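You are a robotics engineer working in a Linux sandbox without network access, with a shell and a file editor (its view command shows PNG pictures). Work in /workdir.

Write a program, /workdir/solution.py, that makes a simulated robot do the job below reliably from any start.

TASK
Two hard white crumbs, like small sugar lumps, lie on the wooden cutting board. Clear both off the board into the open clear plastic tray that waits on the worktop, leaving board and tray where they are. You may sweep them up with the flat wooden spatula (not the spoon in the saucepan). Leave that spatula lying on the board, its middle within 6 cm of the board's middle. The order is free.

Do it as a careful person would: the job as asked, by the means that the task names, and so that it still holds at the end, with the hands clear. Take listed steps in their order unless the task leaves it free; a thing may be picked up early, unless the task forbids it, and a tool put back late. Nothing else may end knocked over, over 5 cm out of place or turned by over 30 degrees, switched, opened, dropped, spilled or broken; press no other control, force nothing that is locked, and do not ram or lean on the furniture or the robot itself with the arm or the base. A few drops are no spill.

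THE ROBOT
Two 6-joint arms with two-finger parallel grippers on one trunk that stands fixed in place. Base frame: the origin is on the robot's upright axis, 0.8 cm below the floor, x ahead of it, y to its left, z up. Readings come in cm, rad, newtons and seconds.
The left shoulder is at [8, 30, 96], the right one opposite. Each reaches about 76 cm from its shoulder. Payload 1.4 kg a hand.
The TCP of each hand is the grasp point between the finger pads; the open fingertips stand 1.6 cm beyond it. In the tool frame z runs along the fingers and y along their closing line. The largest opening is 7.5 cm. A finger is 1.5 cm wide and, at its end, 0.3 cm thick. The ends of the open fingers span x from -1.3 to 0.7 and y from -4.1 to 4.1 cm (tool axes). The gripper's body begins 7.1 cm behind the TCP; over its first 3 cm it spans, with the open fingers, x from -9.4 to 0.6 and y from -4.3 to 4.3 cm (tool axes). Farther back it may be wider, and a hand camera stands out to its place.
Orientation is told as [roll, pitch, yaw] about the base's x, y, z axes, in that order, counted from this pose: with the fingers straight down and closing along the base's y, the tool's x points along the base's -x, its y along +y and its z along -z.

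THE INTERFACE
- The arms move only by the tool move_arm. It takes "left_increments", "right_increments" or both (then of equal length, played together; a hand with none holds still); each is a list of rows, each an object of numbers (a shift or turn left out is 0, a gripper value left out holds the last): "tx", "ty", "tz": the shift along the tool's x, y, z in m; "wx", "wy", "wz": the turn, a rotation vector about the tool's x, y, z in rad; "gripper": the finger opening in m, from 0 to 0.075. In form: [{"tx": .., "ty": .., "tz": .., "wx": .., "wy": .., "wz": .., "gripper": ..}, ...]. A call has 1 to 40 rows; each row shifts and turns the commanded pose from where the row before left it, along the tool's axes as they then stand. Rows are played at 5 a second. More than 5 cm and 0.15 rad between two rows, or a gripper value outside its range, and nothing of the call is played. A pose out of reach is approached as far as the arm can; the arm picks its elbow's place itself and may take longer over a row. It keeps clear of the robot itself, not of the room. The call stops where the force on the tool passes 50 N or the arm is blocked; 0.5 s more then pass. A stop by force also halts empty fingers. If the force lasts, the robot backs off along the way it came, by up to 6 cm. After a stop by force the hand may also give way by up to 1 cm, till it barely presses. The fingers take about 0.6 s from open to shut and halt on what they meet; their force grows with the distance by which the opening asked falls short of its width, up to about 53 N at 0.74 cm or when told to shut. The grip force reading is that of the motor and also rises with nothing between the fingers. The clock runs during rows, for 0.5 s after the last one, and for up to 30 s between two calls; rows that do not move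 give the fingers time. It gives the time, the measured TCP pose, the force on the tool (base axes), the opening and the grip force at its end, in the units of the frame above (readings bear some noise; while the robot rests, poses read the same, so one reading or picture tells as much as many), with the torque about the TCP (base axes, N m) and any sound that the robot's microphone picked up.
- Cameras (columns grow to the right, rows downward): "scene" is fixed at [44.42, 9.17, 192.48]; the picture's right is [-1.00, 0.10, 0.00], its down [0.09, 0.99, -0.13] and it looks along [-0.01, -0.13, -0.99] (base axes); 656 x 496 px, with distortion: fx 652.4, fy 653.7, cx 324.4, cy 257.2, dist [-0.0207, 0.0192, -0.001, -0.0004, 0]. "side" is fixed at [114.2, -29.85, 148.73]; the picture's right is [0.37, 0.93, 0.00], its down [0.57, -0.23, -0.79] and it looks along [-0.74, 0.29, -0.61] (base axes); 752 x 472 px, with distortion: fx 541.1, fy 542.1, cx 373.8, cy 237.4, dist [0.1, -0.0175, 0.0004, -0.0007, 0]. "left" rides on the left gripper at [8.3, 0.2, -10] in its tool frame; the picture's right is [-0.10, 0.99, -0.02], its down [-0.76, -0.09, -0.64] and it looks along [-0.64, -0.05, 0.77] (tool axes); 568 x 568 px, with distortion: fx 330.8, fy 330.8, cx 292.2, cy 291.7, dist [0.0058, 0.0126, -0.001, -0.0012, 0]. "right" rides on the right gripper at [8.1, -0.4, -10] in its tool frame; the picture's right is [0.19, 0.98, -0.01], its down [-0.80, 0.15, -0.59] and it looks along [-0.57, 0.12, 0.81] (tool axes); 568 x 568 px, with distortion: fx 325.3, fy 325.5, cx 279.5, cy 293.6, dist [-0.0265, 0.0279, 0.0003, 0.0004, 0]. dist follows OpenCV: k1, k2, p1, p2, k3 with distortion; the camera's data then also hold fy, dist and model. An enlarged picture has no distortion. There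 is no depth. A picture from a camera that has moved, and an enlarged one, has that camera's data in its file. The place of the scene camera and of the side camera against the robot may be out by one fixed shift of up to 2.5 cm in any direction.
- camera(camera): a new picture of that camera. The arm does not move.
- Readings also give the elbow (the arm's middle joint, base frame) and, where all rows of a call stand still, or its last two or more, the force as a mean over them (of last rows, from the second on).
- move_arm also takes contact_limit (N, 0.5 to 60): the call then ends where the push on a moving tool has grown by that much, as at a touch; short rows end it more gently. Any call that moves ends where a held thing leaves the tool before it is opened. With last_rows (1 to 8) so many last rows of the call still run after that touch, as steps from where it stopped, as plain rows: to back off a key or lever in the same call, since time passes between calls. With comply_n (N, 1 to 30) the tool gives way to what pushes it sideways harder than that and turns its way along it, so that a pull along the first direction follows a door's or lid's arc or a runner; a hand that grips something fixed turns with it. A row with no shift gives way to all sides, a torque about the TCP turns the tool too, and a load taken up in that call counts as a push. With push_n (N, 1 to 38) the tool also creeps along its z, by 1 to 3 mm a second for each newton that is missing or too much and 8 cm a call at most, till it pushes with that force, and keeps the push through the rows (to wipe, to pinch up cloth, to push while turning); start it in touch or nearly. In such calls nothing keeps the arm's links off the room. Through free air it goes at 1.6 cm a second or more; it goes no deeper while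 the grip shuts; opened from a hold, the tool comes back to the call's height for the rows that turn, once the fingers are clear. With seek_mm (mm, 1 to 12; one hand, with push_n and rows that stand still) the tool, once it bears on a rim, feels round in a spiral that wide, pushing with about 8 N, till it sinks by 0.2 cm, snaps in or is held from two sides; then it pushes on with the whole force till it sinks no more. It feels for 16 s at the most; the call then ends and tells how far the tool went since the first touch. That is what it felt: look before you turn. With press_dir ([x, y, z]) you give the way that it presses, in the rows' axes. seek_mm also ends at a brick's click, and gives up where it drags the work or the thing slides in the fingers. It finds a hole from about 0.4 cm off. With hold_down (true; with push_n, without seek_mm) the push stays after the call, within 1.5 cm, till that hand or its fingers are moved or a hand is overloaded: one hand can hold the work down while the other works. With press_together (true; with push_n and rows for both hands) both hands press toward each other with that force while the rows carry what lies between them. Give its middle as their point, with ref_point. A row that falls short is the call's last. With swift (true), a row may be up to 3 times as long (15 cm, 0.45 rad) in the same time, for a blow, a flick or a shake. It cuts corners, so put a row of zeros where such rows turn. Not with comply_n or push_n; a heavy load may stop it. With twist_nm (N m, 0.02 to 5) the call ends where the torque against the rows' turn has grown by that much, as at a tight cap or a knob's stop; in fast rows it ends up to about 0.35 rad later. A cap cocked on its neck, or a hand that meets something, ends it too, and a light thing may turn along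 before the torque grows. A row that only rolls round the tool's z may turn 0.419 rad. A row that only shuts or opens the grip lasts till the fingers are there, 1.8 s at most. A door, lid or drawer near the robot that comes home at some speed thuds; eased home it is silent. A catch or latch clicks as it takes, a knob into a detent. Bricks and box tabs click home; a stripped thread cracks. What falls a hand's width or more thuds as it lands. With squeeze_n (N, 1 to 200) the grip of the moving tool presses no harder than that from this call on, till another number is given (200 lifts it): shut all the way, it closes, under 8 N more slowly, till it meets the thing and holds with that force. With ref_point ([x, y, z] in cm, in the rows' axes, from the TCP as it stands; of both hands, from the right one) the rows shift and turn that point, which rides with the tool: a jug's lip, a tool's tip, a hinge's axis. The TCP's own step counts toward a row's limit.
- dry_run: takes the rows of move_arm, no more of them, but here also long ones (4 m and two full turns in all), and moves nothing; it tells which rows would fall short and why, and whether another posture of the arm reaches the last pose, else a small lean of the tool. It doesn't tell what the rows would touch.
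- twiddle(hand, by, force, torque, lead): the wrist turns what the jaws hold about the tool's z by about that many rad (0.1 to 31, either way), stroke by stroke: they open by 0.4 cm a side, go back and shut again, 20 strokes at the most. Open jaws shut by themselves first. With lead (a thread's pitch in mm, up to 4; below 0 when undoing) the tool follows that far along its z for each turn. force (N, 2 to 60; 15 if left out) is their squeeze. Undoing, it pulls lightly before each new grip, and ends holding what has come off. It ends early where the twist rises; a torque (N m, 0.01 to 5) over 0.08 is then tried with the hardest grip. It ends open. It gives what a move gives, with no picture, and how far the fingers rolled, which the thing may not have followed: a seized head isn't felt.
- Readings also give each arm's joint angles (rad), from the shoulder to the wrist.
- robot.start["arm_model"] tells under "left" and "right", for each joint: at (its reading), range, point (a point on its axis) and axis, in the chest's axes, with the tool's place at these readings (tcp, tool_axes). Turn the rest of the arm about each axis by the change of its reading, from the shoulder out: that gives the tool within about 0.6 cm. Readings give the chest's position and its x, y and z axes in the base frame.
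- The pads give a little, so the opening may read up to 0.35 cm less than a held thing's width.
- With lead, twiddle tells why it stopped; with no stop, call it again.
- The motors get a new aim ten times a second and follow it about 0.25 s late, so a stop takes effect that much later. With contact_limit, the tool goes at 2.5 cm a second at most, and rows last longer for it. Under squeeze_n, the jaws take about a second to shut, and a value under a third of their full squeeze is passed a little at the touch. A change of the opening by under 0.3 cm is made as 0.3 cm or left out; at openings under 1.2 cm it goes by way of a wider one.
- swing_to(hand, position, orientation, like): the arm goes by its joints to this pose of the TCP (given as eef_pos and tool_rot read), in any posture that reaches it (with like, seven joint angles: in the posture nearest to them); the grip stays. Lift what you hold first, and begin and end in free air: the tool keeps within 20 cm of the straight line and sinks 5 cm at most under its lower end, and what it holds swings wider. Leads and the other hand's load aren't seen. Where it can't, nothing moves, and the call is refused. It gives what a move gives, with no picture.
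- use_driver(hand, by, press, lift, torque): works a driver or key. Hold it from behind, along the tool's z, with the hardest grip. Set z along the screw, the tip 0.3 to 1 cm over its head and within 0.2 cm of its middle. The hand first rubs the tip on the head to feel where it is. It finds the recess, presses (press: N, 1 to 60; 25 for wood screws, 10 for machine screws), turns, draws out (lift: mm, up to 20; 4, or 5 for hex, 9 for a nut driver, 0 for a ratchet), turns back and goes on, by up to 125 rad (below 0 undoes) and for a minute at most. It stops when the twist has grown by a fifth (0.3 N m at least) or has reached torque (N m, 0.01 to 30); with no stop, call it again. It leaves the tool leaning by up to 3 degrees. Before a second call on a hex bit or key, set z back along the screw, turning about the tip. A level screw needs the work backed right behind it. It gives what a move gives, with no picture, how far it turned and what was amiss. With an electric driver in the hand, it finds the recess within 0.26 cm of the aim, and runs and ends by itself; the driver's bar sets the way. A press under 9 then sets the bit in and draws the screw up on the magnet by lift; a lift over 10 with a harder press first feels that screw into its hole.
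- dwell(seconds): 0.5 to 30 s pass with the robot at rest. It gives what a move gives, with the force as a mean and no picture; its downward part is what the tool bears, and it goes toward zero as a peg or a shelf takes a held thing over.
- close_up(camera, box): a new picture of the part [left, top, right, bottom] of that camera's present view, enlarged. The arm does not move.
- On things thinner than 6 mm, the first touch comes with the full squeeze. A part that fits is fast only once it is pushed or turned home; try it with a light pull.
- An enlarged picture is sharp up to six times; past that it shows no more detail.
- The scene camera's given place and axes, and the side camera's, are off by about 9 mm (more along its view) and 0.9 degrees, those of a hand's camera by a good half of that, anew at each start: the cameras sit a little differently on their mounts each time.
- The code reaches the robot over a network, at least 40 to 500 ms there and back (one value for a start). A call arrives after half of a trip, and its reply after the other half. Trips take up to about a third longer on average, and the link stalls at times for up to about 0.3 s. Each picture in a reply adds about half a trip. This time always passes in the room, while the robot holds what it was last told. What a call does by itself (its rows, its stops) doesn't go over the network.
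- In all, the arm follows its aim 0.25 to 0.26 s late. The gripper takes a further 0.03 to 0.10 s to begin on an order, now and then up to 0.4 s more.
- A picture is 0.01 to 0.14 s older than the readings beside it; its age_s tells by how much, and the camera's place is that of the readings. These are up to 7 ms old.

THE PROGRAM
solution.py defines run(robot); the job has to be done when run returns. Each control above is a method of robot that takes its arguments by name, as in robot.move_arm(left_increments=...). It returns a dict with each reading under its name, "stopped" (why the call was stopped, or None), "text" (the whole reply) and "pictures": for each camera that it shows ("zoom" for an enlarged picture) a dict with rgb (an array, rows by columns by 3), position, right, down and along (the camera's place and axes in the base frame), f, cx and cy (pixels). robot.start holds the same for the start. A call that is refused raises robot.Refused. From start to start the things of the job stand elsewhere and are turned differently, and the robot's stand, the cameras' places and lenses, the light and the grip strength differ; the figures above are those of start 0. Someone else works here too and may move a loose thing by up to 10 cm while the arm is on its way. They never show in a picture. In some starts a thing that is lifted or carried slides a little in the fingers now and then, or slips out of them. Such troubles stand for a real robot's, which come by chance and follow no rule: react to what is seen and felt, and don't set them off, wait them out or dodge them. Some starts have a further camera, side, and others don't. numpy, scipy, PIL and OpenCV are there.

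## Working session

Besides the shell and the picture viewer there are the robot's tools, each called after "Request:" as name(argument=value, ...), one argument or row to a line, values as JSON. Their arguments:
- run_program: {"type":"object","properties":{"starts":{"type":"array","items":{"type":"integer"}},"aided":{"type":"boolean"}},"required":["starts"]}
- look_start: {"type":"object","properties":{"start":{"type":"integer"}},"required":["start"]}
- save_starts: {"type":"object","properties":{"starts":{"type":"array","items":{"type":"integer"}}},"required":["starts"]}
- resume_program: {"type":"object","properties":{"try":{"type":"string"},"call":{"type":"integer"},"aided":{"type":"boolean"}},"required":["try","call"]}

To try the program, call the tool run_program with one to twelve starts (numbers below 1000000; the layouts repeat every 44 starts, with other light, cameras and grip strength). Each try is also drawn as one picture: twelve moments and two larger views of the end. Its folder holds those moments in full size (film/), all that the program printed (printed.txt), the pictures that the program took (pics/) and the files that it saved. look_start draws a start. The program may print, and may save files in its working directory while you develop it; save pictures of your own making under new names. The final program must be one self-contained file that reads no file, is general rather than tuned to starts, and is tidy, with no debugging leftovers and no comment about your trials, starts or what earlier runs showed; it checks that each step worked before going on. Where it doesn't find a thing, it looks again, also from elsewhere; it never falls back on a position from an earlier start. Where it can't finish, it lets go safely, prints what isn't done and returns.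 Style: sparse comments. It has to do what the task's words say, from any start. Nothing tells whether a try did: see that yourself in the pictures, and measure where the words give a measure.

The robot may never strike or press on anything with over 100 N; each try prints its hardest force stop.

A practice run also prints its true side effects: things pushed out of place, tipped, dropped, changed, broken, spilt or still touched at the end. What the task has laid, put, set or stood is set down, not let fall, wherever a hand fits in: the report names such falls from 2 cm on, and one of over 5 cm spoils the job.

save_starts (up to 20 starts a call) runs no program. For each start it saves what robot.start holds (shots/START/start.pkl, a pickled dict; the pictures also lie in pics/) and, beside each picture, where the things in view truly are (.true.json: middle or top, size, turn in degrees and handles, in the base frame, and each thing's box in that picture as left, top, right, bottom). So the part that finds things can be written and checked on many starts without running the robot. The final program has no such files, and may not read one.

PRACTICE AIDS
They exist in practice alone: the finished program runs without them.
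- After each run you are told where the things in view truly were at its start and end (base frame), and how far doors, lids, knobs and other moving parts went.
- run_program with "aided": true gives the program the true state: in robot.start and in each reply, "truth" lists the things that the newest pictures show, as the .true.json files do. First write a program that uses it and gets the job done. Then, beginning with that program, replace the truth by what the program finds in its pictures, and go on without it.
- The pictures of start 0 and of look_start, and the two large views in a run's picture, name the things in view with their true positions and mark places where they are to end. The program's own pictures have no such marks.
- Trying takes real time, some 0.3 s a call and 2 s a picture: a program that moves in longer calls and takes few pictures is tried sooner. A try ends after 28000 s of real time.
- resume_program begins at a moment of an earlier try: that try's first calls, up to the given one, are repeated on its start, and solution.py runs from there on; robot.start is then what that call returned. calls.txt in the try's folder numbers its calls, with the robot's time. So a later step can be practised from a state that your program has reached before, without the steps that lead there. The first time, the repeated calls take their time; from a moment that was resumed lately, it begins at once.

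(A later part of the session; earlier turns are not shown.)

```bash
cd /workdir && wc -l src/*.py dev/*.py | tail -50 && cat dev/build.sh && cat src/a_geom.py
```

```text
   177 src/a_geom.py
   250 src/b_view.py
   265 src/c_find.py
   252 src/d_move.py
   182 src/e_plan.py
   144 src/f_job.py
   180 src/g_run.py
    48 dev/ba.py
    42 dev/ba2.py
    49 dev/collect.py
    24 dev/data.py
    84 dev/kin.py
     6 dev/lay.py
  1450 dev/main.py
    33 dev/mock.py
    14 dev/mont.py
    21 dev/rec.py
    14 dev/reg.py
    86 dev/study.py
     8 dev/t1.py
     4 dev/t10.py
    18 dev/t11.py
    20 dev/t12.py
    24 dev/t13.py
    19 dev/t14.py
    11 dev/t15.py
    27 dev/t16.py
    12 dev/t17.py
    17 dev/t18.py
    10 dev/t19.py
    21 dev/t2.py
    31 dev/t20.py
    11 dev/t21.py
     6 dev/t22.py
    17 dev/t23.py
    12 dev/t24.py
     4 dev/t25.py
    12 dev/t3.py
    33 dev/t4.py
    35 dev/t5.py
    34 dev/t6.py
     8 dev/t7.py
    16 dev/t8.py
    11 dev/t9.py
    13 dev/tab.py
    66 dev/tail.py
    21 dev/tail_exp.py
    12 dev/tile.py
    40 dev/vis.py
  3894 total
#!/bin/sh
# build.sh [tail]: main.py = the program; solution.py = program + optional dev tail
cd /workdir; cat src/*.py > dev/main.py; cat dev/main.py $1 > solution.py
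"""Clear two crumbs from a cutting board into a tray and leave the spatula on the board.

The arms and cameras are calibrated on the grain of the board. After that the program
repeats one cycle: look, choose the next step, plan it by sampling, do it, check it.
Lengths are in cm and angles in rad.
"""
import itertools
from dataclasses import dataclass, replace
from operator import attrgetter, itemgetter

import cv2
import numpy as np
from scipy.spatial import ConvexHull
from scipy.spatial.transform import Rotation

SIDES = ("left", "right")
SHOULDER = {"left": np.array([6.0, 30.0, 96.0]), "right": np.array([6.0, -30.0, 96.0])}
SHOULDER_OFFSET, UPPER_ARM, WRIST_LINK = 2.0, 26.4, 7.39
FOREARM, ELBOW_BEND = np.hypot(6, 24.5), np.arctan2(6, 24.5)
WRIST_TO_TCP = np.array([4.39, 0.0, 16.65])
JOINT_MIN = np.array([-2.58, -1.535, ELBOW_BEND + 0.15, -1.535, -1.535, -2.059])
JOINT_MAX = np.array([2.58, 2.059, 3.05, 1.535, 1.535, 2.059])
FOLDED = np.array([0.0, -0.45, 1.4, 1.32, 0.0, 0.0])
# Sections of a finger in the tool frame: z, least x, greatest x, thickness.
FINGER = np.array([[1.6, -0.9, 0.5, 0.3], [0.5, -1.8, 0.6, 0.5], [-0.6, -2.8, 0.7, 0.8],
                   [-1.6, -3.8, 0.8, 1.2], [-2.6, -4.8, 0.9, 1.6], [-3.6, -7.0, 1.0, 2.2],
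                   [-4.6, -9.2, 1.0, 2.8]])
UP = np.array([0.0, 0.0, 1.0])
RANDOM = np.random.default_rng(0)
uniform, first, by_cost = RANDOM.uniform, itemgetter(0), attrgetter("cost")


class Setback(Exception):
    """A step did not work, so the scene has to be looked at again."""


# ---------------------------------------------------------------- geometry

def turn(axis, angle):
    angle = np.asarray(angle, float)
    i, j = (axis + 1) % 3, (axis + 2) % 3
    rot = np.zeros(angle.shape + (3, 3))
    rot[..., axis, axis] = 1
    rot[..., i, i] = rot[..., j, j] = np.cos(angle)
    rot[..., j, i] = np.sin(angle)
    rot[..., i, j] = -rot[..., j, i]
    return rot


def rx(angle):
    return turn(0, angle)


def ry(angle):
    return turn(1, angle)


def rz(angle):
    return turn(2, angle)


def apply(rot, vector):
    return np.einsum("...ij,...j->...i", rot, vector)


def norm(vector):
    return np.linalg.norm(vector, axis=-1)


def xyz(x, y, z=0.0):
    return np.stack(np.broadcast_arrays(x, y, z), -1).astype(float)


def bearing(vector):
    return np.arctan2(vector[..., 1], vector[..., 0])


def pointing(heading, tilt, roll=0.0):
    """Tool axes with the fingers tilted from straight down toward a heading."""
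    return rz(heading) @ ry(np.pi - tilt) @ rz(roll)


def plane_grid(middle, half, step):
    ticks = np.arange(-half, half + step / 2, step)
    return middle + xyz(*np.meshgrid(ticks, ticks))


@dataclass(eq=False)
class Box:
    """An upright box, given by the middle of its top."""
    top: np.ndarray
    yaw: float
    half: np.ndarray
    height: float

    @property
    def foot(self):
        return self.top - UP * self.height

    @property
    def middle(self):
        return self.top - UP * self.height / 2

    def overhang(self, points):
        return np.abs((points - self.top) @ rz(self.yaw))[..., :2] - self.half

    def inset(self, points, rounding=0.0):
        out = self.overhang(points) + rounding
        return rounding - norm(np.maximum(out, 0)) - np.minimum(out.max(-1), 0)

    def distance(self, points):
        out = np.concatenate([self.overhang(points), points[..., 2:] - self.top[2]], -1)
        return norm(np.maximum(out, 0)) + np.minimum(out.max(-1), 0)

    def points(self):
        return self.middle[None]

    def corners(self, margin=0.0):
        x, y = self.half + margin
        return self.top + xyz([x, -x, -x, x], [y, y, -y, -y]) @ rz(self.yaw).T


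# ---------------------------------------------------------------- kinematics

def joint_angles(side, readings):
    q = readings[side + "_joint angles"]
    sign = 1 if side == "right" else -1
    return np.array([sign * q[0], q[1], q[3], q[4], sign * (q[5] - np.pi / 2), sign * q[6]])


def skeleton(side, q):
    """The elbow, both wrist joints and the TCP, and the tool's axes."""
    swing = rz(q[..., 0])
    pitch = np.cumsum(q[..., 1:4], -1) - [0, ELBOW_BEND, 0]
    links = xyz(np.sin(pitch), 0, np.cos(pitch)) * [[UPPER_ARM], [FOREARM], [WRIST_LINK]]
    chain = np.cumsum(links, -2) + [SHOULDER_OFFSET, 0, 0]
    chain = SHOULDER[side] + apply(swing[..., None, :, :], chain)
    rot = swing @ ry(pitch[..., 2]) @ rx(q[..., 4]) @ rz(q[..., 5])
    tcp = chain[..., 2, :] + rot @ WRIST_TO_TCP
    return np.concatenate([chain, tcp[..., None, :]], -2), rot


def forward(side, q):
    chain, rot = skeleton(side, q)
    return chain[..., 3, :], rot


def inverse(side, pos, rot):
    wrist = pos - rot @ WRIST_TO_TCP - SHOULDER[side]
    swing = bearing(wrist)
    local = rz(-swing) @ rot
    pitch = np.arctan2(local[..., 0, 2], local[..., 2, 2]) % (2 * np.pi)
    out = norm(wrist[..., :2]) - SHOULDER_OFFSET - WRIST_LINK * np.sin(pitch)
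    up = wrist[..., 2] - WRIST_LINK * np.cos(pitch)
    cosine = (out ** 2 + up ** 2 - UPPER_ARM ** 2 - FOREARM ** 2) / (2 * UPPER_ARM * FOREARM)
    bend = np.arccos(np.clip(cosine, -1, 1))
    lift = np.arctan2(out, up) - np.arctan2(np.sin(bend), UPPER_ARM / FOREARM + np.cos(bend))
    elbow = bend + ELBOW_BEND
    return np.stack([swing, lift, elbow, pitch - lift - elbow,
                     np.arcsin(np.clip(-local[..., 1, 2], -1, 1)),
                     np.arctan2(local[..., 1, 0], local[..., 1, 1])], -1)


def arm_parts(side, q, gap):
    """Convex point sets that together cover an arm."""
    chain, rot = skeleton(side, q)
    z, back, front, thick = FINGER.T
    hand = [np.vstack([xyz(x, sign * (gap / 2 + y), z) for x in (back, front) for y in (0, thick)])
            for sign in (-1, 1)]
    hand.append(np.array(list(itertools.product((-9.4, 1), (-6, 6), (-4.6, -9)))))
    hand.append(np.array(list(itertools.product((-8, 10.5), (-2.5, 2.5), (-9.5, -13)))))
    ball = 5.5 * np.vstack([np.eye(3), -np.eye(3)])
    joints = [SHOULDER[side], *chain[:3], chain[2] + 6 * rot[:, 2]]
    links = [np.vstack([a + ball, b + ball]) for a, b in itertools.pairwise(joints)]
    return [chain[3] + part @ rot.T for part in hand] + links
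```

```bash
cd /workdir && cat src/b_view.py
```

```text
# ---------------------------------------------------------------- pictures

def blur(image, sigma):
    return cv2.GaussianBlur(image, (0, 0), sigma)


def peaks(image, radius, least):
    """Rows and columns of the local maxima, highest first."""
    highest = cv2.dilate(image, np.ones((2 * radius + 1,) * 2, np.uint8))
    rows, columns = np.nonzero((image == highest) & (image > least))
    order = np.argsort(-image[rows, columns])
    return rows[order], columns[order]


class View:
    """A picture with the model of its camera."""

    def __init__(self, camera, picture, readings):
        self.camera = camera
        self.rgb = np.ascontiguousarray(picture["rgb"], np.uint8)
        self.log = np.log(self.rgb + np.float32(12))
        self.focal = np.array([picture["f"], picture.get("fy", picture["f"])], float)
        self.centre = np.array([picture["cx"], picture["cy"]], float)
        self.distortion = np.array(picture.get("dist", np.zeros(5)), float)
        axes = np.column_stack([picture["right"], picture["down"], picture["along"]])
        self.pos = np.array(picture["position"], float)
        self.rot = Rotation.from_matrix(axes).as_matrix()
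        self.joints = {side: joint_angles(side, readings) for side in SIDES}
        self.gaps = {side: readings[side + "_finger_gap"] for side in SIDES}
        pos, rot = self.carrier(0)
        self.mount = (self.pos - pos) @ rot, rot.T @ self.rot
        self.blurs = {}
        self.play = np.zeros(6)
        self.offset = np.zeros(6)
        self.points = self.pixels = self.free = None
        self.noise = 0.5
        self.mask_arms({side: 0 for side in SIDES}, 22)

    def carrier(self, offset):
        if self.camera in SIDES:
            return forward(self.camera, self.joints[self.camera] + offset)
        return np.zeros(3), np.eye(3)

    def place(self, error):
        """Correct the pose by errors of the joints and the mount, in standard deviations."""
        spread = 1 if self.camera in SIDES else 4
        self.offset = 0.03 * error[:6] + 0.003 * self.play
        pos, rot = self.carrier(self.offset)
        shift = self.mount[1] @ (spread * error[6:9] * [0.3, 0.3, 0.7])
        tilt = Rotation.from_rotvec(spread * 0.006 * error[9:]).as_matrix()
        self.pos = pos + rot @ (self.mount[0] + shift)
        self.rot = rot @ self.mount[1] @ tilt

    def mask_arms(self, offsets, margin):
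        free = np.ones(self.rgb.shape[:2], np.uint8)
        for side in SIDES:
            for part in arm_parts(side, self.joints[side] + offsets[side], self.gaps[side]):
                if ((part - self.pos) @ self.rot[:, 2]).min() > 1:
                    pixels = self.project(part).clip(-9000, 9000).astype(np.int32)
                    cv2.fillConvexPoly(free, cv2.convexHull(pixels), 0)
        self.free = cv2.erode(free, np.ones((2 * margin + 1,) * 2, np.uint8)).astype(np.float32)

    def project(self, points):
        local = (points - self.pos) @ self.rot
        depth = np.maximum(local[..., 2], 0.1)
        x, y = local[..., 0] / depth, local[..., 1] / depth
        k1, k2, p1, p2 = self.distortion[:4]
        r = np.minimum(x * x + y * y, 2.5)
        gain = 1 + r * (k1 + k2 * r) + 2 * (p1 * y + p2 * x).clip(-0.1, 0.1)
        return np.stack([x * gain + p2 * r, y * gain + p1 * r], -1) * self.focal + self.centre

    def hit(self, pixels, height):
        """Where the rays through these pixels meet a level plane."""
        unit = ((pixels - self.centre) / self.focal).reshape(-1, 1, 2)
        rays = xyz(*cv2.undistortPoints(unit, np.eye(3), self.distortion)[:, 0].T, 1) @ self.rot.T
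        return self.pos + rays * (height - self.pos[2]) / np.minimum(rays[:, 2:], -1e-3)

    def sample(self, image, points):
        """The values of an image at points in space, and whether each one is in view."""
        pixels = self.project(points).astype(np.float32).reshape(-1, points.shape[-2], 2)
        values = cv2.remap(image, pixels, None, cv2.INTER_LINEAR, borderMode=cv2.BORDER_REPLICATE)
        seen = cv2.remap(self.free, pixels, None, cv2.INTER_NEAREST)
        shape = points.shape[:-1]
        return values.reshape(shape + image.shape[2:]), seen.reshape(shape)

    def blurred(self, sigma):
        level = int(np.clip(round(2 * np.log2(sigma)), -1, 4))
        if level not in self.blurs:
            self.blurs[level] = blur(self.log, 2 ** (level / 2))
        return self.blurs[level]

    def steepness(self, points):
        return (self.pos[2] - points[..., 2]) / norm(self.pos - points)

    def spots(self, height):
        """For each pixel, how much it looks like a pale crumb on calm wood at this height."""
        size = self.rgb.shape[1::-1]
        x, y = np.meshgrid(*[(np.arange(n) - c) / f
                             for n, c, f in zip(size, self.centre, self.focal)])
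        nearness = xyz(x, y, 1) @ self.rot[2] / (height - self.pos[2])
        levels = np.round(4 * np.log(np.maximum(nearness, 1e-4) * self.focal[0] / 4))
        radius = np.hypot(*np.mgrid[-11:12, -11:12])
        ring = ((radius > 6.5) & (radius < 11)).astype(np.float32)
        ring /= ring.sum()
        result = np.zeros(size[::-1], np.float32)
        for level in np.unique(levels[(nearness > 1 / 160) & (levels > -3) & (levels < 10)]):
            zoom = np.exp(-level / 4)
            small = cv2.resize(self.rgb, None, fx=zoom, fy=zoom, interpolation=cv2.INTER_AREA)
            log = blur(np.log(small + np.float32(25)), 0.6)
            ground = np.log(cv2.medianBlur(small, 19) + np.float32(25))
            paler = blur(((log - ground)[..., 1:].max(-1) / 0.4).clip(0, 1), 1.8)
            grey = log[..., 1:].mean(-1)
            unrest = cv2.filter2D(grey ** 2, -1, ring) - cv2.filter2D(grey, -1, ring) ** 2
            warm = ((ground[..., 0] - ground[..., 1] + 0.04) / 0.06).clip(0, 1)
            lit = ((ground[..., 0] - np.log(65)) / 0.3).clip(0, 1)
            response = paler * warm * lit / (1 + unrest / 0.015)
            result = np.where(levels == level, cv2.resize(response, size), result)
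        return (result * self.free).astype(np.float32)


# ---------------------------------------------------------------- calibration

class Chart:
    """A map of the board's grain, against which arms and cameras are calibrated."""
    HALF, STEP, PATCH = 36, 0.1, 20

    def __init__(self, middle, view):
        self.middle = middle.copy()
        self.errors = {camera: np.zeros(12) for camera in (*SIDES, "scene", "side")}
        self.warp = np.zeros(9)
        self.settled = False
        self.marks = plane_grid(middle, 9, 1.8).reshape(-1, 3)
        self.views = [view]
        self.grain = self.cover = self.agreement = None
        view.points = self.marks[::5]
        view.pixels = view.project(view.points)
        self.redraw()

    def grid(self):
        return plane_grid(self.middle, self.HALF, self.STEP)

    def grain_of(self, view):
        log, seen = view.sample(view.log[..., :2].mean(-1), self.grid())
        return (blur(log, 0.8) - blur(log, 3.5)).clip(-0.04, 0.04) * seen, seen

    def redraw(self):
        total = weights = squares = square_weights = 1e-9
        for view in self.views:
            grain, seen = self.grain_of(view)
            weight = seen * float(view.steepness(self.middle)) ** 2
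            total, weights = total + weight * grain, weights + weight
            squares, square_weights = squares + (weight * grain) ** 2, square_weights + weight ** 2
        self.cover = weights > 1e-3
        self.grain = total / weights * self.cover
        possible = squares * (weights ** 2 / square_weights - 1)
        self.agreement = blur(total ** 2 - squares, 5) / (blur(possible, 5) + 1e-6)

    def warped(self, points):
        offset = (points - self.middle)[:, :2]
        offset = offset + offset @ (0.15 * self.warp[:4].reshape(2, 2))
        offset /= 1 + offset @ (0.005 * self.warp[4:6, None])
        return self.middle + xyz(*offset.T) + 5 * self.warp[6:]

    def match(self, view, search, tolerance):
        """Find patches of the grain in a view, within `search` of where they are expected."""
        grain, seen = self.grain_of(view)
        reach, size = round(search / self.STEP), 2 * self.PATCH + 1
        grain = np.pad(grain, reach)
        cells = np.round(((self.marks - self.middle)[:, :2] + self.HALF) / self.STEP).astype(int)
        pairs = []
        for cell in cells[(cells > self.PATCH).all(1) & (cells < len(seen) - size).all(1)]:
            x, y = cell - self.PATCH
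            patch = np.s_[y:y + size, x:x + size]
            if not self.cover[patch].all() or (search < 1 and not seen[patch].all()):
                continue
            window = grain[y:y + size + 2 * reach, x:x + size + 2 * reach]
            fit = cv2.matchTemplate(window, self.grain[patch], cv2.TM_CCOEFF_NORMED)
            _, best, _, (u, v) = cv2.minMaxLoc(fit)
            if best > 0.3 and 0 < min(u, v) and max(u, v) < 2 * reach:
                fine = [(a - c) / (2 * (a - 2 * b + c) - 1e-9)
                        for a, b, c in (fit[v, u - 1:u + 2], fit[v - 1:v + 2, u])]
                pairs.append([cell, cell + np.add((u, v), fine) - reach])
        if len(pairs) < 14:
            return False
        there, here = (np.array(pairs) * self.STEP - self.HALF).swapaxes(0, 1).copy()
        mapping, agree = cv2.findHomography(there, here, cv2.RANSAC, tolerance)
        keep = np.flatnonzero(agree)
        if len(keep) < 14:
            return False
        view.points = self.middle + xyz(*there[keep].T)
        view.pixels = view.project(self.middle + xyz(*here[keep].T))
        smooth = cv2.perspectiveTransform(there[None, keep], mapping)[0]
        view.noise = 0.2 + 1.5 * (view.project(self.middle + xyz(*smooth.T)) - view.pixels).std()
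        return True

    def misfit(self, view):
        view.place(self.errors[view.camera])
        return (view.project(self.warped(view.points)) - view.pixels).ravel() / view.noise

    def solve(self, views):
        """Gauss-Newton over the errors of the cameras, the play of each view and the map."""
        shared = [] if self.settled else [self.warp]
        blocks = shared + list(self.errors.values()) + [view.play for view in views]
        ends = np.cumsum([len(block) for block in blocks])
        index = {id(b): np.arange(end - len(b), end) for b, end in zip(blocks, ends)}
        for _ in range(3):
            normal, slope = np.eye(ends[-1]), np.concatenate(blocks)
            for view in views:
                own = shared + [self.errors[view.camera], view.play]
                misfit, rows = self.misfit(view), []
                for block in own:
                    for k in range(len(block)):
                        block[k] += 1e-4
                        rows.append((self.misfit(view) - misfit) / 1e-4)
                        block[k] -= 1e-4
                rows, where = np.array(rows), np.concatenate([index[id(b)] for b in own])
                normal[np.ix_(where, where)] += rows @ rows.T
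                slope[where] += rows @ misfit
            step = np.linalg.solve(normal, slope)
            for block in blocks:
                block -= step[index[id(block)]]
        for view in views:
            view.place(self.errors[view.camera])
            view.points = self.warped(view.points)
        if not self.settled:
            self.marks = self.warped(self.marks)
            self.middle[2] = self.marks[0, 2]
            self.warp[:] = 0
            self.redraw()

    def add(self, view):
        """Place a view as well as can be; tells whether it was matched to the grain."""
        known = sum(other.camera == view.camera for other in self.views)
        view.place(self.errors[view.camera])
        matched = self.match(view, 2.5 if known > 2 else 9, 0.3)
        if matched:
            self.views.append(view)
            group = [v for v in self.views if v.camera == view.camera or not self.settled]
            self.solve(group)
            if self.match(view, 0.6, 0.08):
                self.solve(group)
            matched = norm(view.play) < 7 and self.misfit(view).std() < 3
            if not matched:
                self.views.pop()
                self.solve(group[:-1])
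                view.play[:] = 0
                view.place(self.errors[view.camera])
        return matched
```

```bash
cd /workdir && cat src/c_find.py
```

```text
# ---------------------------------------------------------------- finding things

BLUER, PALER = np.float32([[-0.7, 0, 1], [0, 0.5, 0.5]])
RIM, WORK_HEIGHT = 0.3, 91.0
BLADE_HALF_WIDTH, BLADE_START, HANDLE_RADIUS = 0.09, 0.34, 0.55


@dataclass(eq=False)
class Spatula:
    """Its x axis runs from the handle to the blade."""
    middle: np.ndarray
    rot: np.ndarray
    length: float

    def shape(self):
        handle = xyz(np.linspace(-0.5, 0.5, 17), 0)
        x, y = np.meshgrid([BLADE_START, 0.41, 0.5], [-BLADE_HALF_WIDTH, BLADE_HALF_WIDTH])
        return self.length * np.vstack([handle, xyz(x.ravel(), y.ravel())])

    def thickness(self):
        return np.where(self.shape()[:, 0] < 0.3 * self.length, HANDLE_RADIUS, 0.1)

    def points(self):
        return self.middle + self.shape() @ self.rot.T

    corners = points

    def local(self, pos, rot):
        return (pos - self.middle) @ self.rot, self.rot.T @ rot


def segments(corners):
    """The edges between successive corners; the inside is on their left."""
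    return np.stack([corners, np.roll(corners, -1, -2)], -2)


def rectangle(half_x, half_y, z, bevel):
    x = [half_x, half_x, half_x - bevel, 0 * half_x, bevel - half_x, -half_x]
    y = [0 * half_y, half_y - bevel, half_y, half_y, half_y, half_y - bevel]
    x, y = np.stack(x + [-v for v in x], -1), np.stack(y + [-v for v in y], -1)
    return segments(xyz(x, y, np.asarray(z)[..., None]))


# Outlines take rows of x, y, z, yaw and their own measures. They give edges in their own frame.
# An edge on the x axis stands for one side of the round handle.

def board_outline(values):
    half_x, half_y, thickness = values[:, 4:].T
    return np.concatenate([rectangle(half_x, half_y, z, 1.2) for z in (-0.1, -thickness)], 1)


def tray_outline(values):
    return rectangle(values[:, 4], values[:, 5], 0.0, 1.4)


def crumb_outline(values):
    return segments(values[:, 4, None, None] * xyz([1, -1, -1, 1], [1, 1, -1, -1]))


def spatula_outline(values):
    x = np.array([-0.42, -0.2, 0.02, 0.22, 0.255, BLADE_START, 0.495, 0.503])
    y = np.array([0, 0, 0, 0, 0.025, BLADE_HALF_WIDTH, BLADE_HALF_WIDTH, 0.001])
    edges = np.delete(segments(xyz(np.r_[x, x[::-1]], np.r_[-y, y[::-1]])), [3, 7, 11, 15], 0)
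    hole = segments([-0.468, 0, 0.016] + 0.0115 * xyz([1, -1, -1, 1], [1, 1, -1, -1]))
    edges = np.vstack([edges, hole])
    return apply(ry(values[:, 5, None, None]), values[:, 4, None, None, None] * edges)


def contrast(step, tint):
    size = norm(step) if tint is None else np.maximum(step @ tint, 0)
    return size / (size + 0.1)


def outline_score(views, outline, values, width, tint=None):
    """The mean contrast across an outline's edges, for each row of values."""
    edges = outline(values)
    bulge = HANDLE_RADIUS * ~edges[0, ..., 1:2].any(1, keepdims=True)
    edges = values[:, None, None, :3] + apply(rz(values[:, 3, None, None]), edges)
    along = np.linspace(0.15, 0.85, 5)[:, None]
    total, weights = 0.1, 0.5
    for view in views:
        middles = edges.mean(2)
        across = np.cross(view.pos - middles, edges[:, :, 1] - edges[:, :, 0])
        across = (across / norm(across)[..., None])[:, :, None]
        points = edges[:, :, :1] + along * (edges[:, :, 1:] - edges[:, :, :1]) - bulge * across
        points = np.stack([points + width * across, points - width * across], 1)
        sigma = 0.6 * width * view.focal[0] / norm(view.pos - values[0, :3])
        colours, seen = view.sample(view.blurred(sigma), points.reshape(len(values), -1, 3))
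        colours = colours.reshape(points.shape).mean(3)
        weight = seen.reshape(points.shape[:-1]).min((1, 3)) * view.steepness(middles)
        total = total + weight * contrast(colours[:, 0] - colours[:, 1], tint)
        weights = weights + weight
    return np.sqrt(total / weights).mean(1) ** 2


def fit_outline(views, outline, start, spread, tint=None):
    """Refine an outline's values by the cross-entropy method; gives its score and values."""
    start, spread = np.array(start, float), np.array(spread, float)
    mean, cover = np.zeros(len(start)), np.eye(len(start))
    for width in np.repeat([0.3, 0.2, 0.12], 4):
        trials = RANDOM.multivariate_normal(mean, cover, 160)
        scores = outline_score(views, outline, start + spread * trials, width, tint)
        best = trials[np.argsort(0.002 * (trials ** 2).sum(1) - scores)[:16]]
        mean, cover = best.mean(0), 0.25 * cover + 0.75 * np.cov(best.T)
    values = start + spread * mean
    return outline_score(views, outline, values[None], 0.15, tint)[0], values


def search_outline(views, outline, middle, half, measures, yaws, weight, tint=None):
    """The likeliest places and turns of an outline in a level square."""
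    step, ways = 0.3, np.arange(24) * np.pi / 12
    grid = plane_grid(middle, half, step / 2)
    total, weights = 0.1, 0.5
    for view in views:
        log, seen = view.sample(view.log, grid)
        by_y, by_x = (3.5 * g[::2, ::2] for g in np.gradient(blur(log, 1.2), axis=(0, 1)))
        seen = (seen * view.steepness(grid))[::2, ::2].astype(np.float32)
        steps = [by_y * float(np.cos(way)) - by_x * float(np.sin(way)) for way in ways]
        total, weights = total + seen * [contrast(s, tint) for s in steps], weights + seen
    maps = total / weights
    maps -= 0.4 * (np.roll(maps, 6, 0) + np.roll(maps, -6, 0))
    maps = np.array([cv2.dilate(m, np.ones((3, 3))) for m in maps.clip(0)])
    size, border = maps.shape[1], 70
    maps = np.pad(maps, ((0, 0), (border, border), (border, border)))
    edges = outline(np.array([[0, 0, 0, 0, *measures]], float))[0]
    edges[..., 1] -= HANDLE_RADIUS * (edges[..., 1] == 0) * np.sign(np.diff(edges[..., 0]))
    scores = np.zeros((len(yaws), size, size), np.float32)
    for score, yaw in zip(scores, yaws):
        for a, b in edges @ rz(yaw).T:
            way = round(bearing(b - a) * 12 / np.pi) % 24
            cells = np.round((a + np.outer([0.2, 0.5, 0.8], b - a)) / step).astype(int) + border
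            score += np.sqrt(sum(maps[way, y:y + size, x:x + size] for x, y, _ in cells))
    grid = grid[::2, ::2]
    rows, columns = peaks(scores.max(0) * weight(grid).astype(np.float32), 4, 0)
    return [(grid[r, c], yaws[scores[:, r, c].argmax()]) for r, c in zip(rows, columns)]


def woodiness(views, board, points):
    """From 0 to 1, how near the colour at some points comes to the redness of the board."""
    def redness(where):
        total, weights = 0, 1e-6
        for view in views:
            log, seen = view.sample(view.blurred(1), where)
            weight = seen * view.steepness(where)
            total, weights = total + weight * (log[..., 0] - log[..., 1]), weights + weight
        return total / weights

    wood = max(np.median(redness(plane_grid(board.top, 7, 1))), 0.1)
    return (redness(points) / (0.6 * wood)).clip(0, 1)


def find_board(chart):
    agreement = chart.agreement[::4, ::4].clip(0, 0.7) - 0.3
    offsets, half = plane_grid(np.zeros(3), 20, 0.4), np.array([16.0, 11.0])
    yaws = np.arange(0, np.pi, 0.04)
    kernels = [Box(np.zeros(3), yaw, half, 0).inset(offsets) > 0 for yaw in yaws]
    fits = np.array([cv2.filter2D(agreement, -1, k / k.sum(), borderType=cv2.BORDER_CONSTANT)
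                     for k in kernels])
    if fits.max() < 0:
        raise Setback("the board was not found")
    index, row, column = np.unravel_index(fits.argmax(), fits.shape)
    start = [*chart.grid()[4 * row, 4 * column], yaws[index], *half, 2.2]
    fits = [fit_outline(chart.views, board_outline, start, [1, 1, 0, 0.04, 0.7, 0.5, 0.1])
            for _ in range(2)]
    values = max(fits, key=first)[1]
    return Box(values[:3], values[3], values[4:6], values[6])


def fit_tray(views, tray, freedom=1.0):
    spread = freedom * np.array([0.6, 0.6, 0.4, 0.07, 0.4, 0.25])
    start = [*(tray.top - RIM * UP), tray.yaw, *tray.half]
    score, values = fit_outline(views, tray_outline, start, spread, BLUER)
    top = values[:3] + RIM * UP
    return score, Box(top, values[3], values[4:], top[2] - tray.foot[2])


def find_tray(views, board, known):
    def beside_board(grid):
        wood = blur(woodiness(views, board, grid - 6 * UP), 20)
        return (board.inset(grid) < -2.5) * wood.clip(0, 0.5)

    half = np.array([8, 4.45])
    starts = search_outline(views, tray_outline, board.foot + 5.8 * UP, 45, half,
                            np.arange(0, np.pi, 0.08), beside_board, BLUER)
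    trays = [Box(rim + RIM * UP, yaw, half, 5.8 + RIM) for rim, yaw in starts[:3]]
    return [fit_tray(views, tray) for tray in trays + known]


def fit_spatula(views, spatula, spread):
    axis = spatula.rot[:, 0]
    start = [*spatula.middle, bearing(axis), spatula.length, -np.arcsin(axis[2])]
    score, values = fit_outline(views, spatula_outline, start, spread)
    return score, Spatula(values[:3], rz(values[3]) @ ry(values[5]), values[4])


def find_spatula(views, board, known):
    def on_wood(grid):
        return blur(woodiness(views, board, grid), 12).clip(0, 0.7)

    length = known[0].length if known else 1.86 * board.half[0]
    spatulas, fits = list(known), []
    for surface, half, count in ((board.foot, 45, 4), (board.top, 21, 2)):
        starts = search_outline(views, spatula_outline, surface + HANDLE_RADIUS * UP, half,
                                [length, 0], np.arange(0, 2 * np.pi, 0.04), on_wood)
        spatulas += [Spatula(middle, rz(yaw), length) for middle, yaw in starts[:count]]
    for spatula in spatulas:
        leaning = board.inset(spatula.points()).max() > 1 and board.inset(spatula.middle) < 4
        rise, pitch = (0.7, 0.08) if leaning else (0.15, 0)
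        score, spatula = fit_spatula(views, spatula, [0.6, 0.6, rise, 0.03, 0.8, pitch])
        wood = woodiness(views, board, spatula.points()).mean()
        fits.append((score * min(wood / 0.88, 1) ** 2, spatula))
    return fits


def fit_crumb(views, crumb, spread):
    start = [*crumb.top, crumb.yaw, crumb.half[0]]
    score, values = fit_outline(views, crumb_outline, start, spread, PALER)
    return score, Box(values[:3], values[3], values[[4, 4]], values[2] - crumb.foot[2])


def find_crumbs(views, board, tray):
    """The two likeliest crumbs on the board, on the worktop or in the tray."""
    feet = plane_grid(board.foot, 42, 0.2)
    feet[..., 2] += board.height * (board.inset(feet) > 0) + 0.4 * (tray.inset(feet) > 1)
    total, weights = 0, 0.2
    for view in views:
        spots, seen = view.sample(view.spots(board.top[2]), feet + 0.7 * UP)
        weight = seen * view.steepness(feet)
        total, weights = total + weight * np.sqrt(spots), weights + weight
    support, fits = (total / weights).astype(np.float32), []
    for cell in list(zip(*peaks(support, 7, 0.2)))[:6]:
        score, crumb = max((fit_crumb(views, Box(feet[cell] + 1.2 * UP, yaw, np.full(2, 0.8), 1.2),
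                                      [0.25, 0.25, 0.15, 0.25, 0.06]) for yaw in (0, np.pi / 4)),
                           key=first)
        fits.append((score * support[cell], crumb))
    return [crumb for score, crumb in sorted(fits, key=first)[-2:] if score > 0.15]


def guess_crumbs(views):
    """A point on the board between the crumbs, from views that are not yet calibrated."""
    found = []
    for view in views:
        spots = view.spots(WORK_HEIGHT)
        rows, columns = (index[:10] for index in peaks(spots, 7, 0.08))
        if len(rows) > 1:
            found.append((view, np.column_stack([columns, rows]), spots[rows, columns]))
    best, middle = 0.0, None
    for height in WORK_HEIGHT + np.arange(-13, 13, 0.5):
        pairs = []
        for view, pixels, scores in found:
            points = view.hit(pixels, height)
            a, b = np.nonzero(1 - np.eye(len(points)))
            centres, spans = (points[a] + points[b]) / 2, points[a] - points[b]
            away = np.min([norm(centres - shoulder) for shoulder in SHOULDER.values()], 0)
            sound = (abs(norm(spans) - 13) < 10) & (abs(away - 58) < 30)
            pairs.append((centres, spans, sound * np.sqrt(scores[a] * scores[b])))
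        centres, spans, _ = (np.concatenate(column) for column in zip(*pairs))
        support = sum((s * np.exp(-(norm(centres[:, None] - c) / 7) ** 2
                                  - (norm(spans[:, None] - d) / 2.2) ** 2)).max(1)
                      for c, d, s in pairs) * np.exp(-((height - WORK_HEIGHT) / 40) ** 2)
        if support.max() > best:
            best, middle = support.max(), centres[support.argmax()] - 0.8 * UP
    return best, middle
```

```bash
cd /workdir && cat src/d_move.py
```

```text
# ---------------------------------------------------------------- moving

FLAT_CLUTTER, LOW_CLUTTER, TALL_CLUTTER, HEADROOM = 3.0, 7.0, 27.0, 60.0
NO_LOAD = np.zeros((0, 3))


class Link:
    """The robot, with its newest readings."""

    def __init__(self, robot):
        self.robot = robot
        self.readings = dict(robot.start)

    def call(self, name, **arguments):
        reply = getattr(self.robot, name)(**arguments)
        self.readings.update(reply)
        return reply

    def picture(self, camera, box=None):
        if box is None:
            picture = self.call("camera", camera=camera)["pictures"][camera]
        else:
            picture = self.call("close_up", camera=camera, box=box)["pictures"]["zoom"]
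        return View(camera, picture, self.readings)


class Arm:
    """One arm. Its joint angles are the read ones plus the calibrated offset."""

    def __init__(self, link, side):
        self.link, self.side, self.shoulder = link, side, SHOULDER[side]
        self.command = joint_angles(side, link.readings)
        self.home = self.command[0]
        self.offset = np.zeros(6)
        self.held = self.grip = None
        self.load = NO_LOAD

    @property
    def q(self):
        return joint_angles(self.side, self.link.readings) + self.offset

    @property
    def gap(self):
        return self.link.readings[self.side + "_finger_gap"]

    def pose(self, q=None):
        return forward(self.side, self.q if q is None else q)

    def reach(self, pos, rot):
        """The joint angles for poses, and the least angle that is left to a joint's limit."""
        q = inverse(self.side, pos, rot)
        spare = np.minimum(q - self.offset - JOINT_MIN, JOINT_MAX - q + self.offset)
        return q, (spare - [0, 0, 0.12, 0, 0, 0]).min(-1)

    def raised(self, pos, rot, height):
        """The joint angles above poses, drawn back where the arm would be too short."""
        pos = pos + np.multiply.outer(height, UP)
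        back = (self.shoulder - pos) * [1, 1, 0]
        for _ in range(30):
            q = inverse(self.side, pos, rot)
            short = q[..., 2:3] - self.offset[2] < JOINT_MIN[2] + 0.06
            if not short.any():
                break
            pos = pos + 0.4 * short * back / norm(back)[..., None]
        return q

    def play(self, commands, pace=1.0, grip=None, wait=0, **options):
        corners = np.clip([self.command, *commands], JOINT_MIN, JOINT_MAX)
        corners[0] = self.command
        path = np.vstack([np.linspace(a, b, 200) for a, b in itertools.pairwise(corners)])
        pos, rot = self.pose(path)
        turns = Rotation.from_matrix(rot[:-1].swapaxes(1, 2) @ rot[1:]).magnitude()
        effort = np.max([norm(np.diff(pos, axis=0)) / 4, turns / 0.12,
                         np.abs(np.diff(path, axis=0)).max(1) / 0.16], 0)
        effort = np.r_[0, np.cumsum(effort + 1e-9)] / pace
        count = np.arange(int(effort[-1] + 0.8 * min(effort[-1], 2)) + 1) + 1
        speed = np.minimum(1, 0.4 * np.minimum(count, count[::-1]))
        stops = np.cumsum(np.r_[0, speed, np.zeros(wait)]) * effort[-1] / speed.sum()
        pos, rot = self.pose(np.column_stack([np.interp(stops, effort, j) for j in path.T]))
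        back = rot[:-1].swapaxes(1, 2)
        steps = np.hstack([apply(back, np.diff(pos, axis=0)) / 100,
                           Rotation.from_matrix(back @ rot[1:]).as_rotvec()])
        fingers = {} if grip is None else {"gripper": float(grip) / 100}
        rows = [dict(zip(("tx", "ty", "tz", "wx", "wy", "wz"), step), **fingers)
                for step in steps.tolist()]
        self.command = corners[-1]
        for first in range(0, len(rows), 40):
            part = {self.side + "_increments": rows[first:first + 40]}
            stopped = self.link.call("move_arm", **part, **options)["stopped"]
            if stopped:
                self.command = self.q - self.offset
                raise Setback(f"the {self.side} arm was stopped: {stopped}")

    def go(self, *waypoints, **options):
        self.play([q - self.offset for q in waypoints], **options)

    def settle(self, q, rounds=3):
        """Go to joint angles, making up for the lag of the soft joints."""
        for _ in range(rounds):
            lag = (self.command + self.offset - self.q).clip(-0.05, 0.05)
            self.go(q + lag, pace=0.4)
            if norm(self.pose()[0] - self.pose(q)[0]) < 0.15:
                break

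    def lower(self, pos, rot, depth):
        """Come down on a surface, which may lie lower than expected by up to `depth`."""
        for height in (2.0, 0.7):
            self.settle(self.raised(pos, rot, height))
        lag = self.command + self.offset - self.q
        for height in np.arange(0.2, -depth - 0.1, -0.5):
            self.go(self.raised(pos, rot, height) + lag, pace=0.4)
            if self.pose()[0][2] > pos[2] + height + 0.45:
                break

    def lift(self, height):
        self.go(self.raised(*self.pose(), height), pace=0.4)

    def set_grip(self, opening, wait=3, **options):
        self.play([self.command], grip=opening, wait=wait, **options)

    def check_hold(self):
        if self.held and self.gap < 0.4:
            self.held, self.load = None, NO_LOAD
            raise Setback(f"the {self.side} hand has lost its hold")

    def fold_at(self, heading):
        return np.r_[heading, FOLDED[1:]] + self.offset

    def anchor(self):
        """Give the present command as an absolute pose, so that increments start from it."""
        pos, rot = self.pose(self.command)
        angles = Rotation.from_matrix(rot @ ry(np.pi)).as_euler("xyz")
        self.link.call("swing_to", hand=self.side, position=pos.tolist(),
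                       orientation=angles.tolist(),
                       like=self.link.readings[self.side + "_joint angles"])

    def rise(self):
        """From the starting pose, which may hang beside the worktop, to the folded one."""
        pos, rot = self.pose()
        near = self.shoulder + rz(self.home) @ [22, 0, max(pos[2] - self.shoulder[2], 4)]
        self.go(*inverse(self.side, np.linspace(pos, near, 4), rot), self.fold_at(self.home),
                grip=0, squeeze_n=20)
        self.anchor()


def tightness(value, least, ample):
    """A cost that is nil for an ample value and endless below the least one."""
    return np.where(value > least, 3 * ((ample - value) / (ample - least)).clip(0) ** 2, np.inf)


class Space:
    """What one arm keeps clear of. Beyond the ground that is known, clutter is assumed."""

    def __init__(self, arm, other, worktop, ground, solids=(), tray=None, lying=NO_LOAD):
        self.arm, self.worktop, self.solids, self.tray = arm, worktop, solids, tray
        self.ground = ConvexHull(ground[:, :2]).equations
        self.lane = ConvexHull(np.vstack([ground, arm.shoulder])[:, :2]).equations
        chain = np.vstack([other.shoulder, skeleton(other.side, other.fold_at(other.home))[0]])
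        posts = [shoulder + z * UP for shoulder in SHOULDER.values() for z in (-6, 4)]
        robot = np.vstack([chain, (chain[1:] + chain[:-1]) / 2, posts])
        self.balls = np.vstack([robot, lying])
        self.radii = np.r_[np.full(len(robot), 8.0), np.full(len(lying), 1.0)]

    def room(self, points, give=0.0):
        """The free distance around points, which may come nearer to surfaces by `give`."""
        above = points[..., 2] - self.worktop
        flat = xyz(points[..., 0], points[..., 1], 1)
        near = norm((points - self.arm.shoulder)[..., :2]) - 25
        off_lane = np.minimum((flat @ self.lane.T).max(-1), near)
        rooms = [above + give, np.maximum(HEADROOM - above, -near),
                 np.maximum(above - FLAT_CLUTTER, 6 - (flat @ self.ground.T).max(-1)),
                 np.maximum(above - LOW_CLUTTER, 4 - off_lane),
                 np.maximum(above - TALL_CLUTTER, 7 - off_lane)]
        rooms += [solid.distance(points + xyz(0, 0, give)) for solid in self.solids]
        if self.tray:
            over = points[..., 2] - self.tray.top[2]
            inset = self.tray.inset(points, 2)
            wall = np.maximum(-0.3 - inset, inset - 0.8 + 0.15 * over.clip(None, 0))
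            rooms.append(np.hypot(wall.clip(0), over.clip(0)))
        squares = (points ** 2).sum(-1)[..., None] + (self.balls ** 2).sum(1)
        rooms.append((np.sqrt(abs(squares - 2 * points @ self.balls.T)) - self.radii).min(-1))
        return np.min(rooms, 0)

    def clearance(self, q, gap, load=NO_LOAD, resting=False):
        """The least room around the hand and its load. Resting fingertips may touch a surface."""
        z, back, front, thick = FINGER.T
        fingers = [xyz(x, sign * (gap / 2 + thick), z) for x in (back, front) for sign in (-1, 1)]
        plate = list(itertools.product((-9.4, -6, -2.5, 1), (-4.4, 0, 4.4), [-5.6]))
        bulk = np.array([[9, 0, -11.1, 1.6], [5, 0, -11.3, 0.9], [1.5, 0, -11.3, 0.9],
                         [-4.4, 0, -11, 3], [-4.4, 0, -17, 3.5], [-4.4, 0, -23, 4]])
        hand = np.vstack([*fingers, plate, load, bulk[:, :3]])
        radii = np.r_[np.zeros(len(hand) - len(bulk)), bulk[:, 3]]
        pos, rot = self.arm.pose(q)
        points = pos[..., None, :] + hand @ rot.swapaxes(-1, -2)
        return (self.room(points, resting * (0.7 * hand[:, 2] + 1.1).clip(0)) - radii).min(-1)

    def best(self, pos, rot, cost, gap):
        """For each row of sampled moves, the least cost and the joint angles of that move.

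        A move is a list of positions with one orientation."""
        q, spare = self.arm.reach(pos, rot[..., None, :, :])
        cost = cost + tightness(spare.min(-1), 0.04, 0.25)
        total = np.full(cost.shape, np.inf)
        for columns in np.array_split(np.argsort(cost), 1 + cost.size // 1000, axis=1):
            hopeful = np.take_along_axis(cost, columns, 1) < total.min(1, keepdims=True) - 0.2
            if not hopeful.any():
                break
            batch = np.nonzero(hopeful)[0], columns[hopeful]
            room = self.clearance(q[batch], gap, resting=True).min(-1)
            total[batch] = cost[batch] + tightness(room, 0.5, 2)
        return total.min(1), q[np.arange(len(q)), total.argmin(1)]

    def route(self, goal):
        """Waypoints from where the arm is to a goal, by a short way with room to spare."""
        arm = self.arm
        ends = np.array([arm.q, goal])
        least = min(0.6, self.clearance(ends, arm.gap, arm.load).min() - 0.1)
        for count, rise, scatter in ((60, 7, 0.0), (200, 16, 0.12), (500, 25, 0.35)):
            heights = RANDOM.uniform(0, rise, (count, 2))
            vias = arm.raised(*arm.pose(ends), heights)
            vias += RANDOM.uniform(0, 0.3, (count, 2, 1)) * (vias[:, ::-1] - vias)
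            vias = np.clip(vias + RANDOM.normal(0, scatter, vias.shape),
                           JOINT_MIN + arm.offset, JOINT_MAX + arm.offset)
            stops = [ends[0], vias[:, 0], vias[:, 1], ends[1]]
            path = np.concatenate([np.linspace(a, b, n, axis=1) for (a, b), n
                                   in zip(itertools.pairwise(stops), (10, 30, 10))], 1)
            room = self.clearance(path, arm.gap, arm.load)
            steps = norm(np.diff(arm.pose(path)[0], axis=1)) + 5 * norm(np.diff(path, axis=1))
            cost = (steps * (1 + (3 - room[:, 1:]).clip(0) ** 2)).sum(1)
            cost[room.min(1) < least] = np.inf
            if np.isfinite(cost.min()):
                return [*vias[cost.argmin()], goal]
        raise Setback(f"the {arm.side} arm has no free way")

    def viewpoint(self, mount, target, distance, roll):
        """Joint angles that show a target beside the fingers, with the wrist near a roll."""
        count, arm = 30000, self.arm
        slant = RANDOM.uniform(0, 1.2, count)
        away = distance * RANDOM.uniform(0.8, 1.7, count)
        heading = bearing(target - arm.shoulder) + RANDOM.normal(0, 0.7, count)
        sight = pointing(heading, slant, RANDOM.uniform(-2.6, 2.6, count))
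        aim = Rotation.align_vectors([UP], [mount[1] @ [0, -0.3, 1]])[0].as_matrix()
        rot = sight @ aim
        q, spare = arm.reach(target - sight[:, :, 2] * away[:, None] - rot @ mount[0], rot)
        cost = 20 * slant + abs(away - distance) + 10 * abs(q[:, 5] - roll) + 2 * abs(q[:, 4])
        q = q[spare > 0.05][np.argsort(cost[spare > 0.05])[:3000]]
        fit = (self.clearance(q, arm.gap) > 2) & (arm.pose(q)[0][:, 2] > self.worktop + 11)
        if not fit.any():
            raise Setback(f"the {arm.side} hand has no view")
        return q[fit.argmax()]
```

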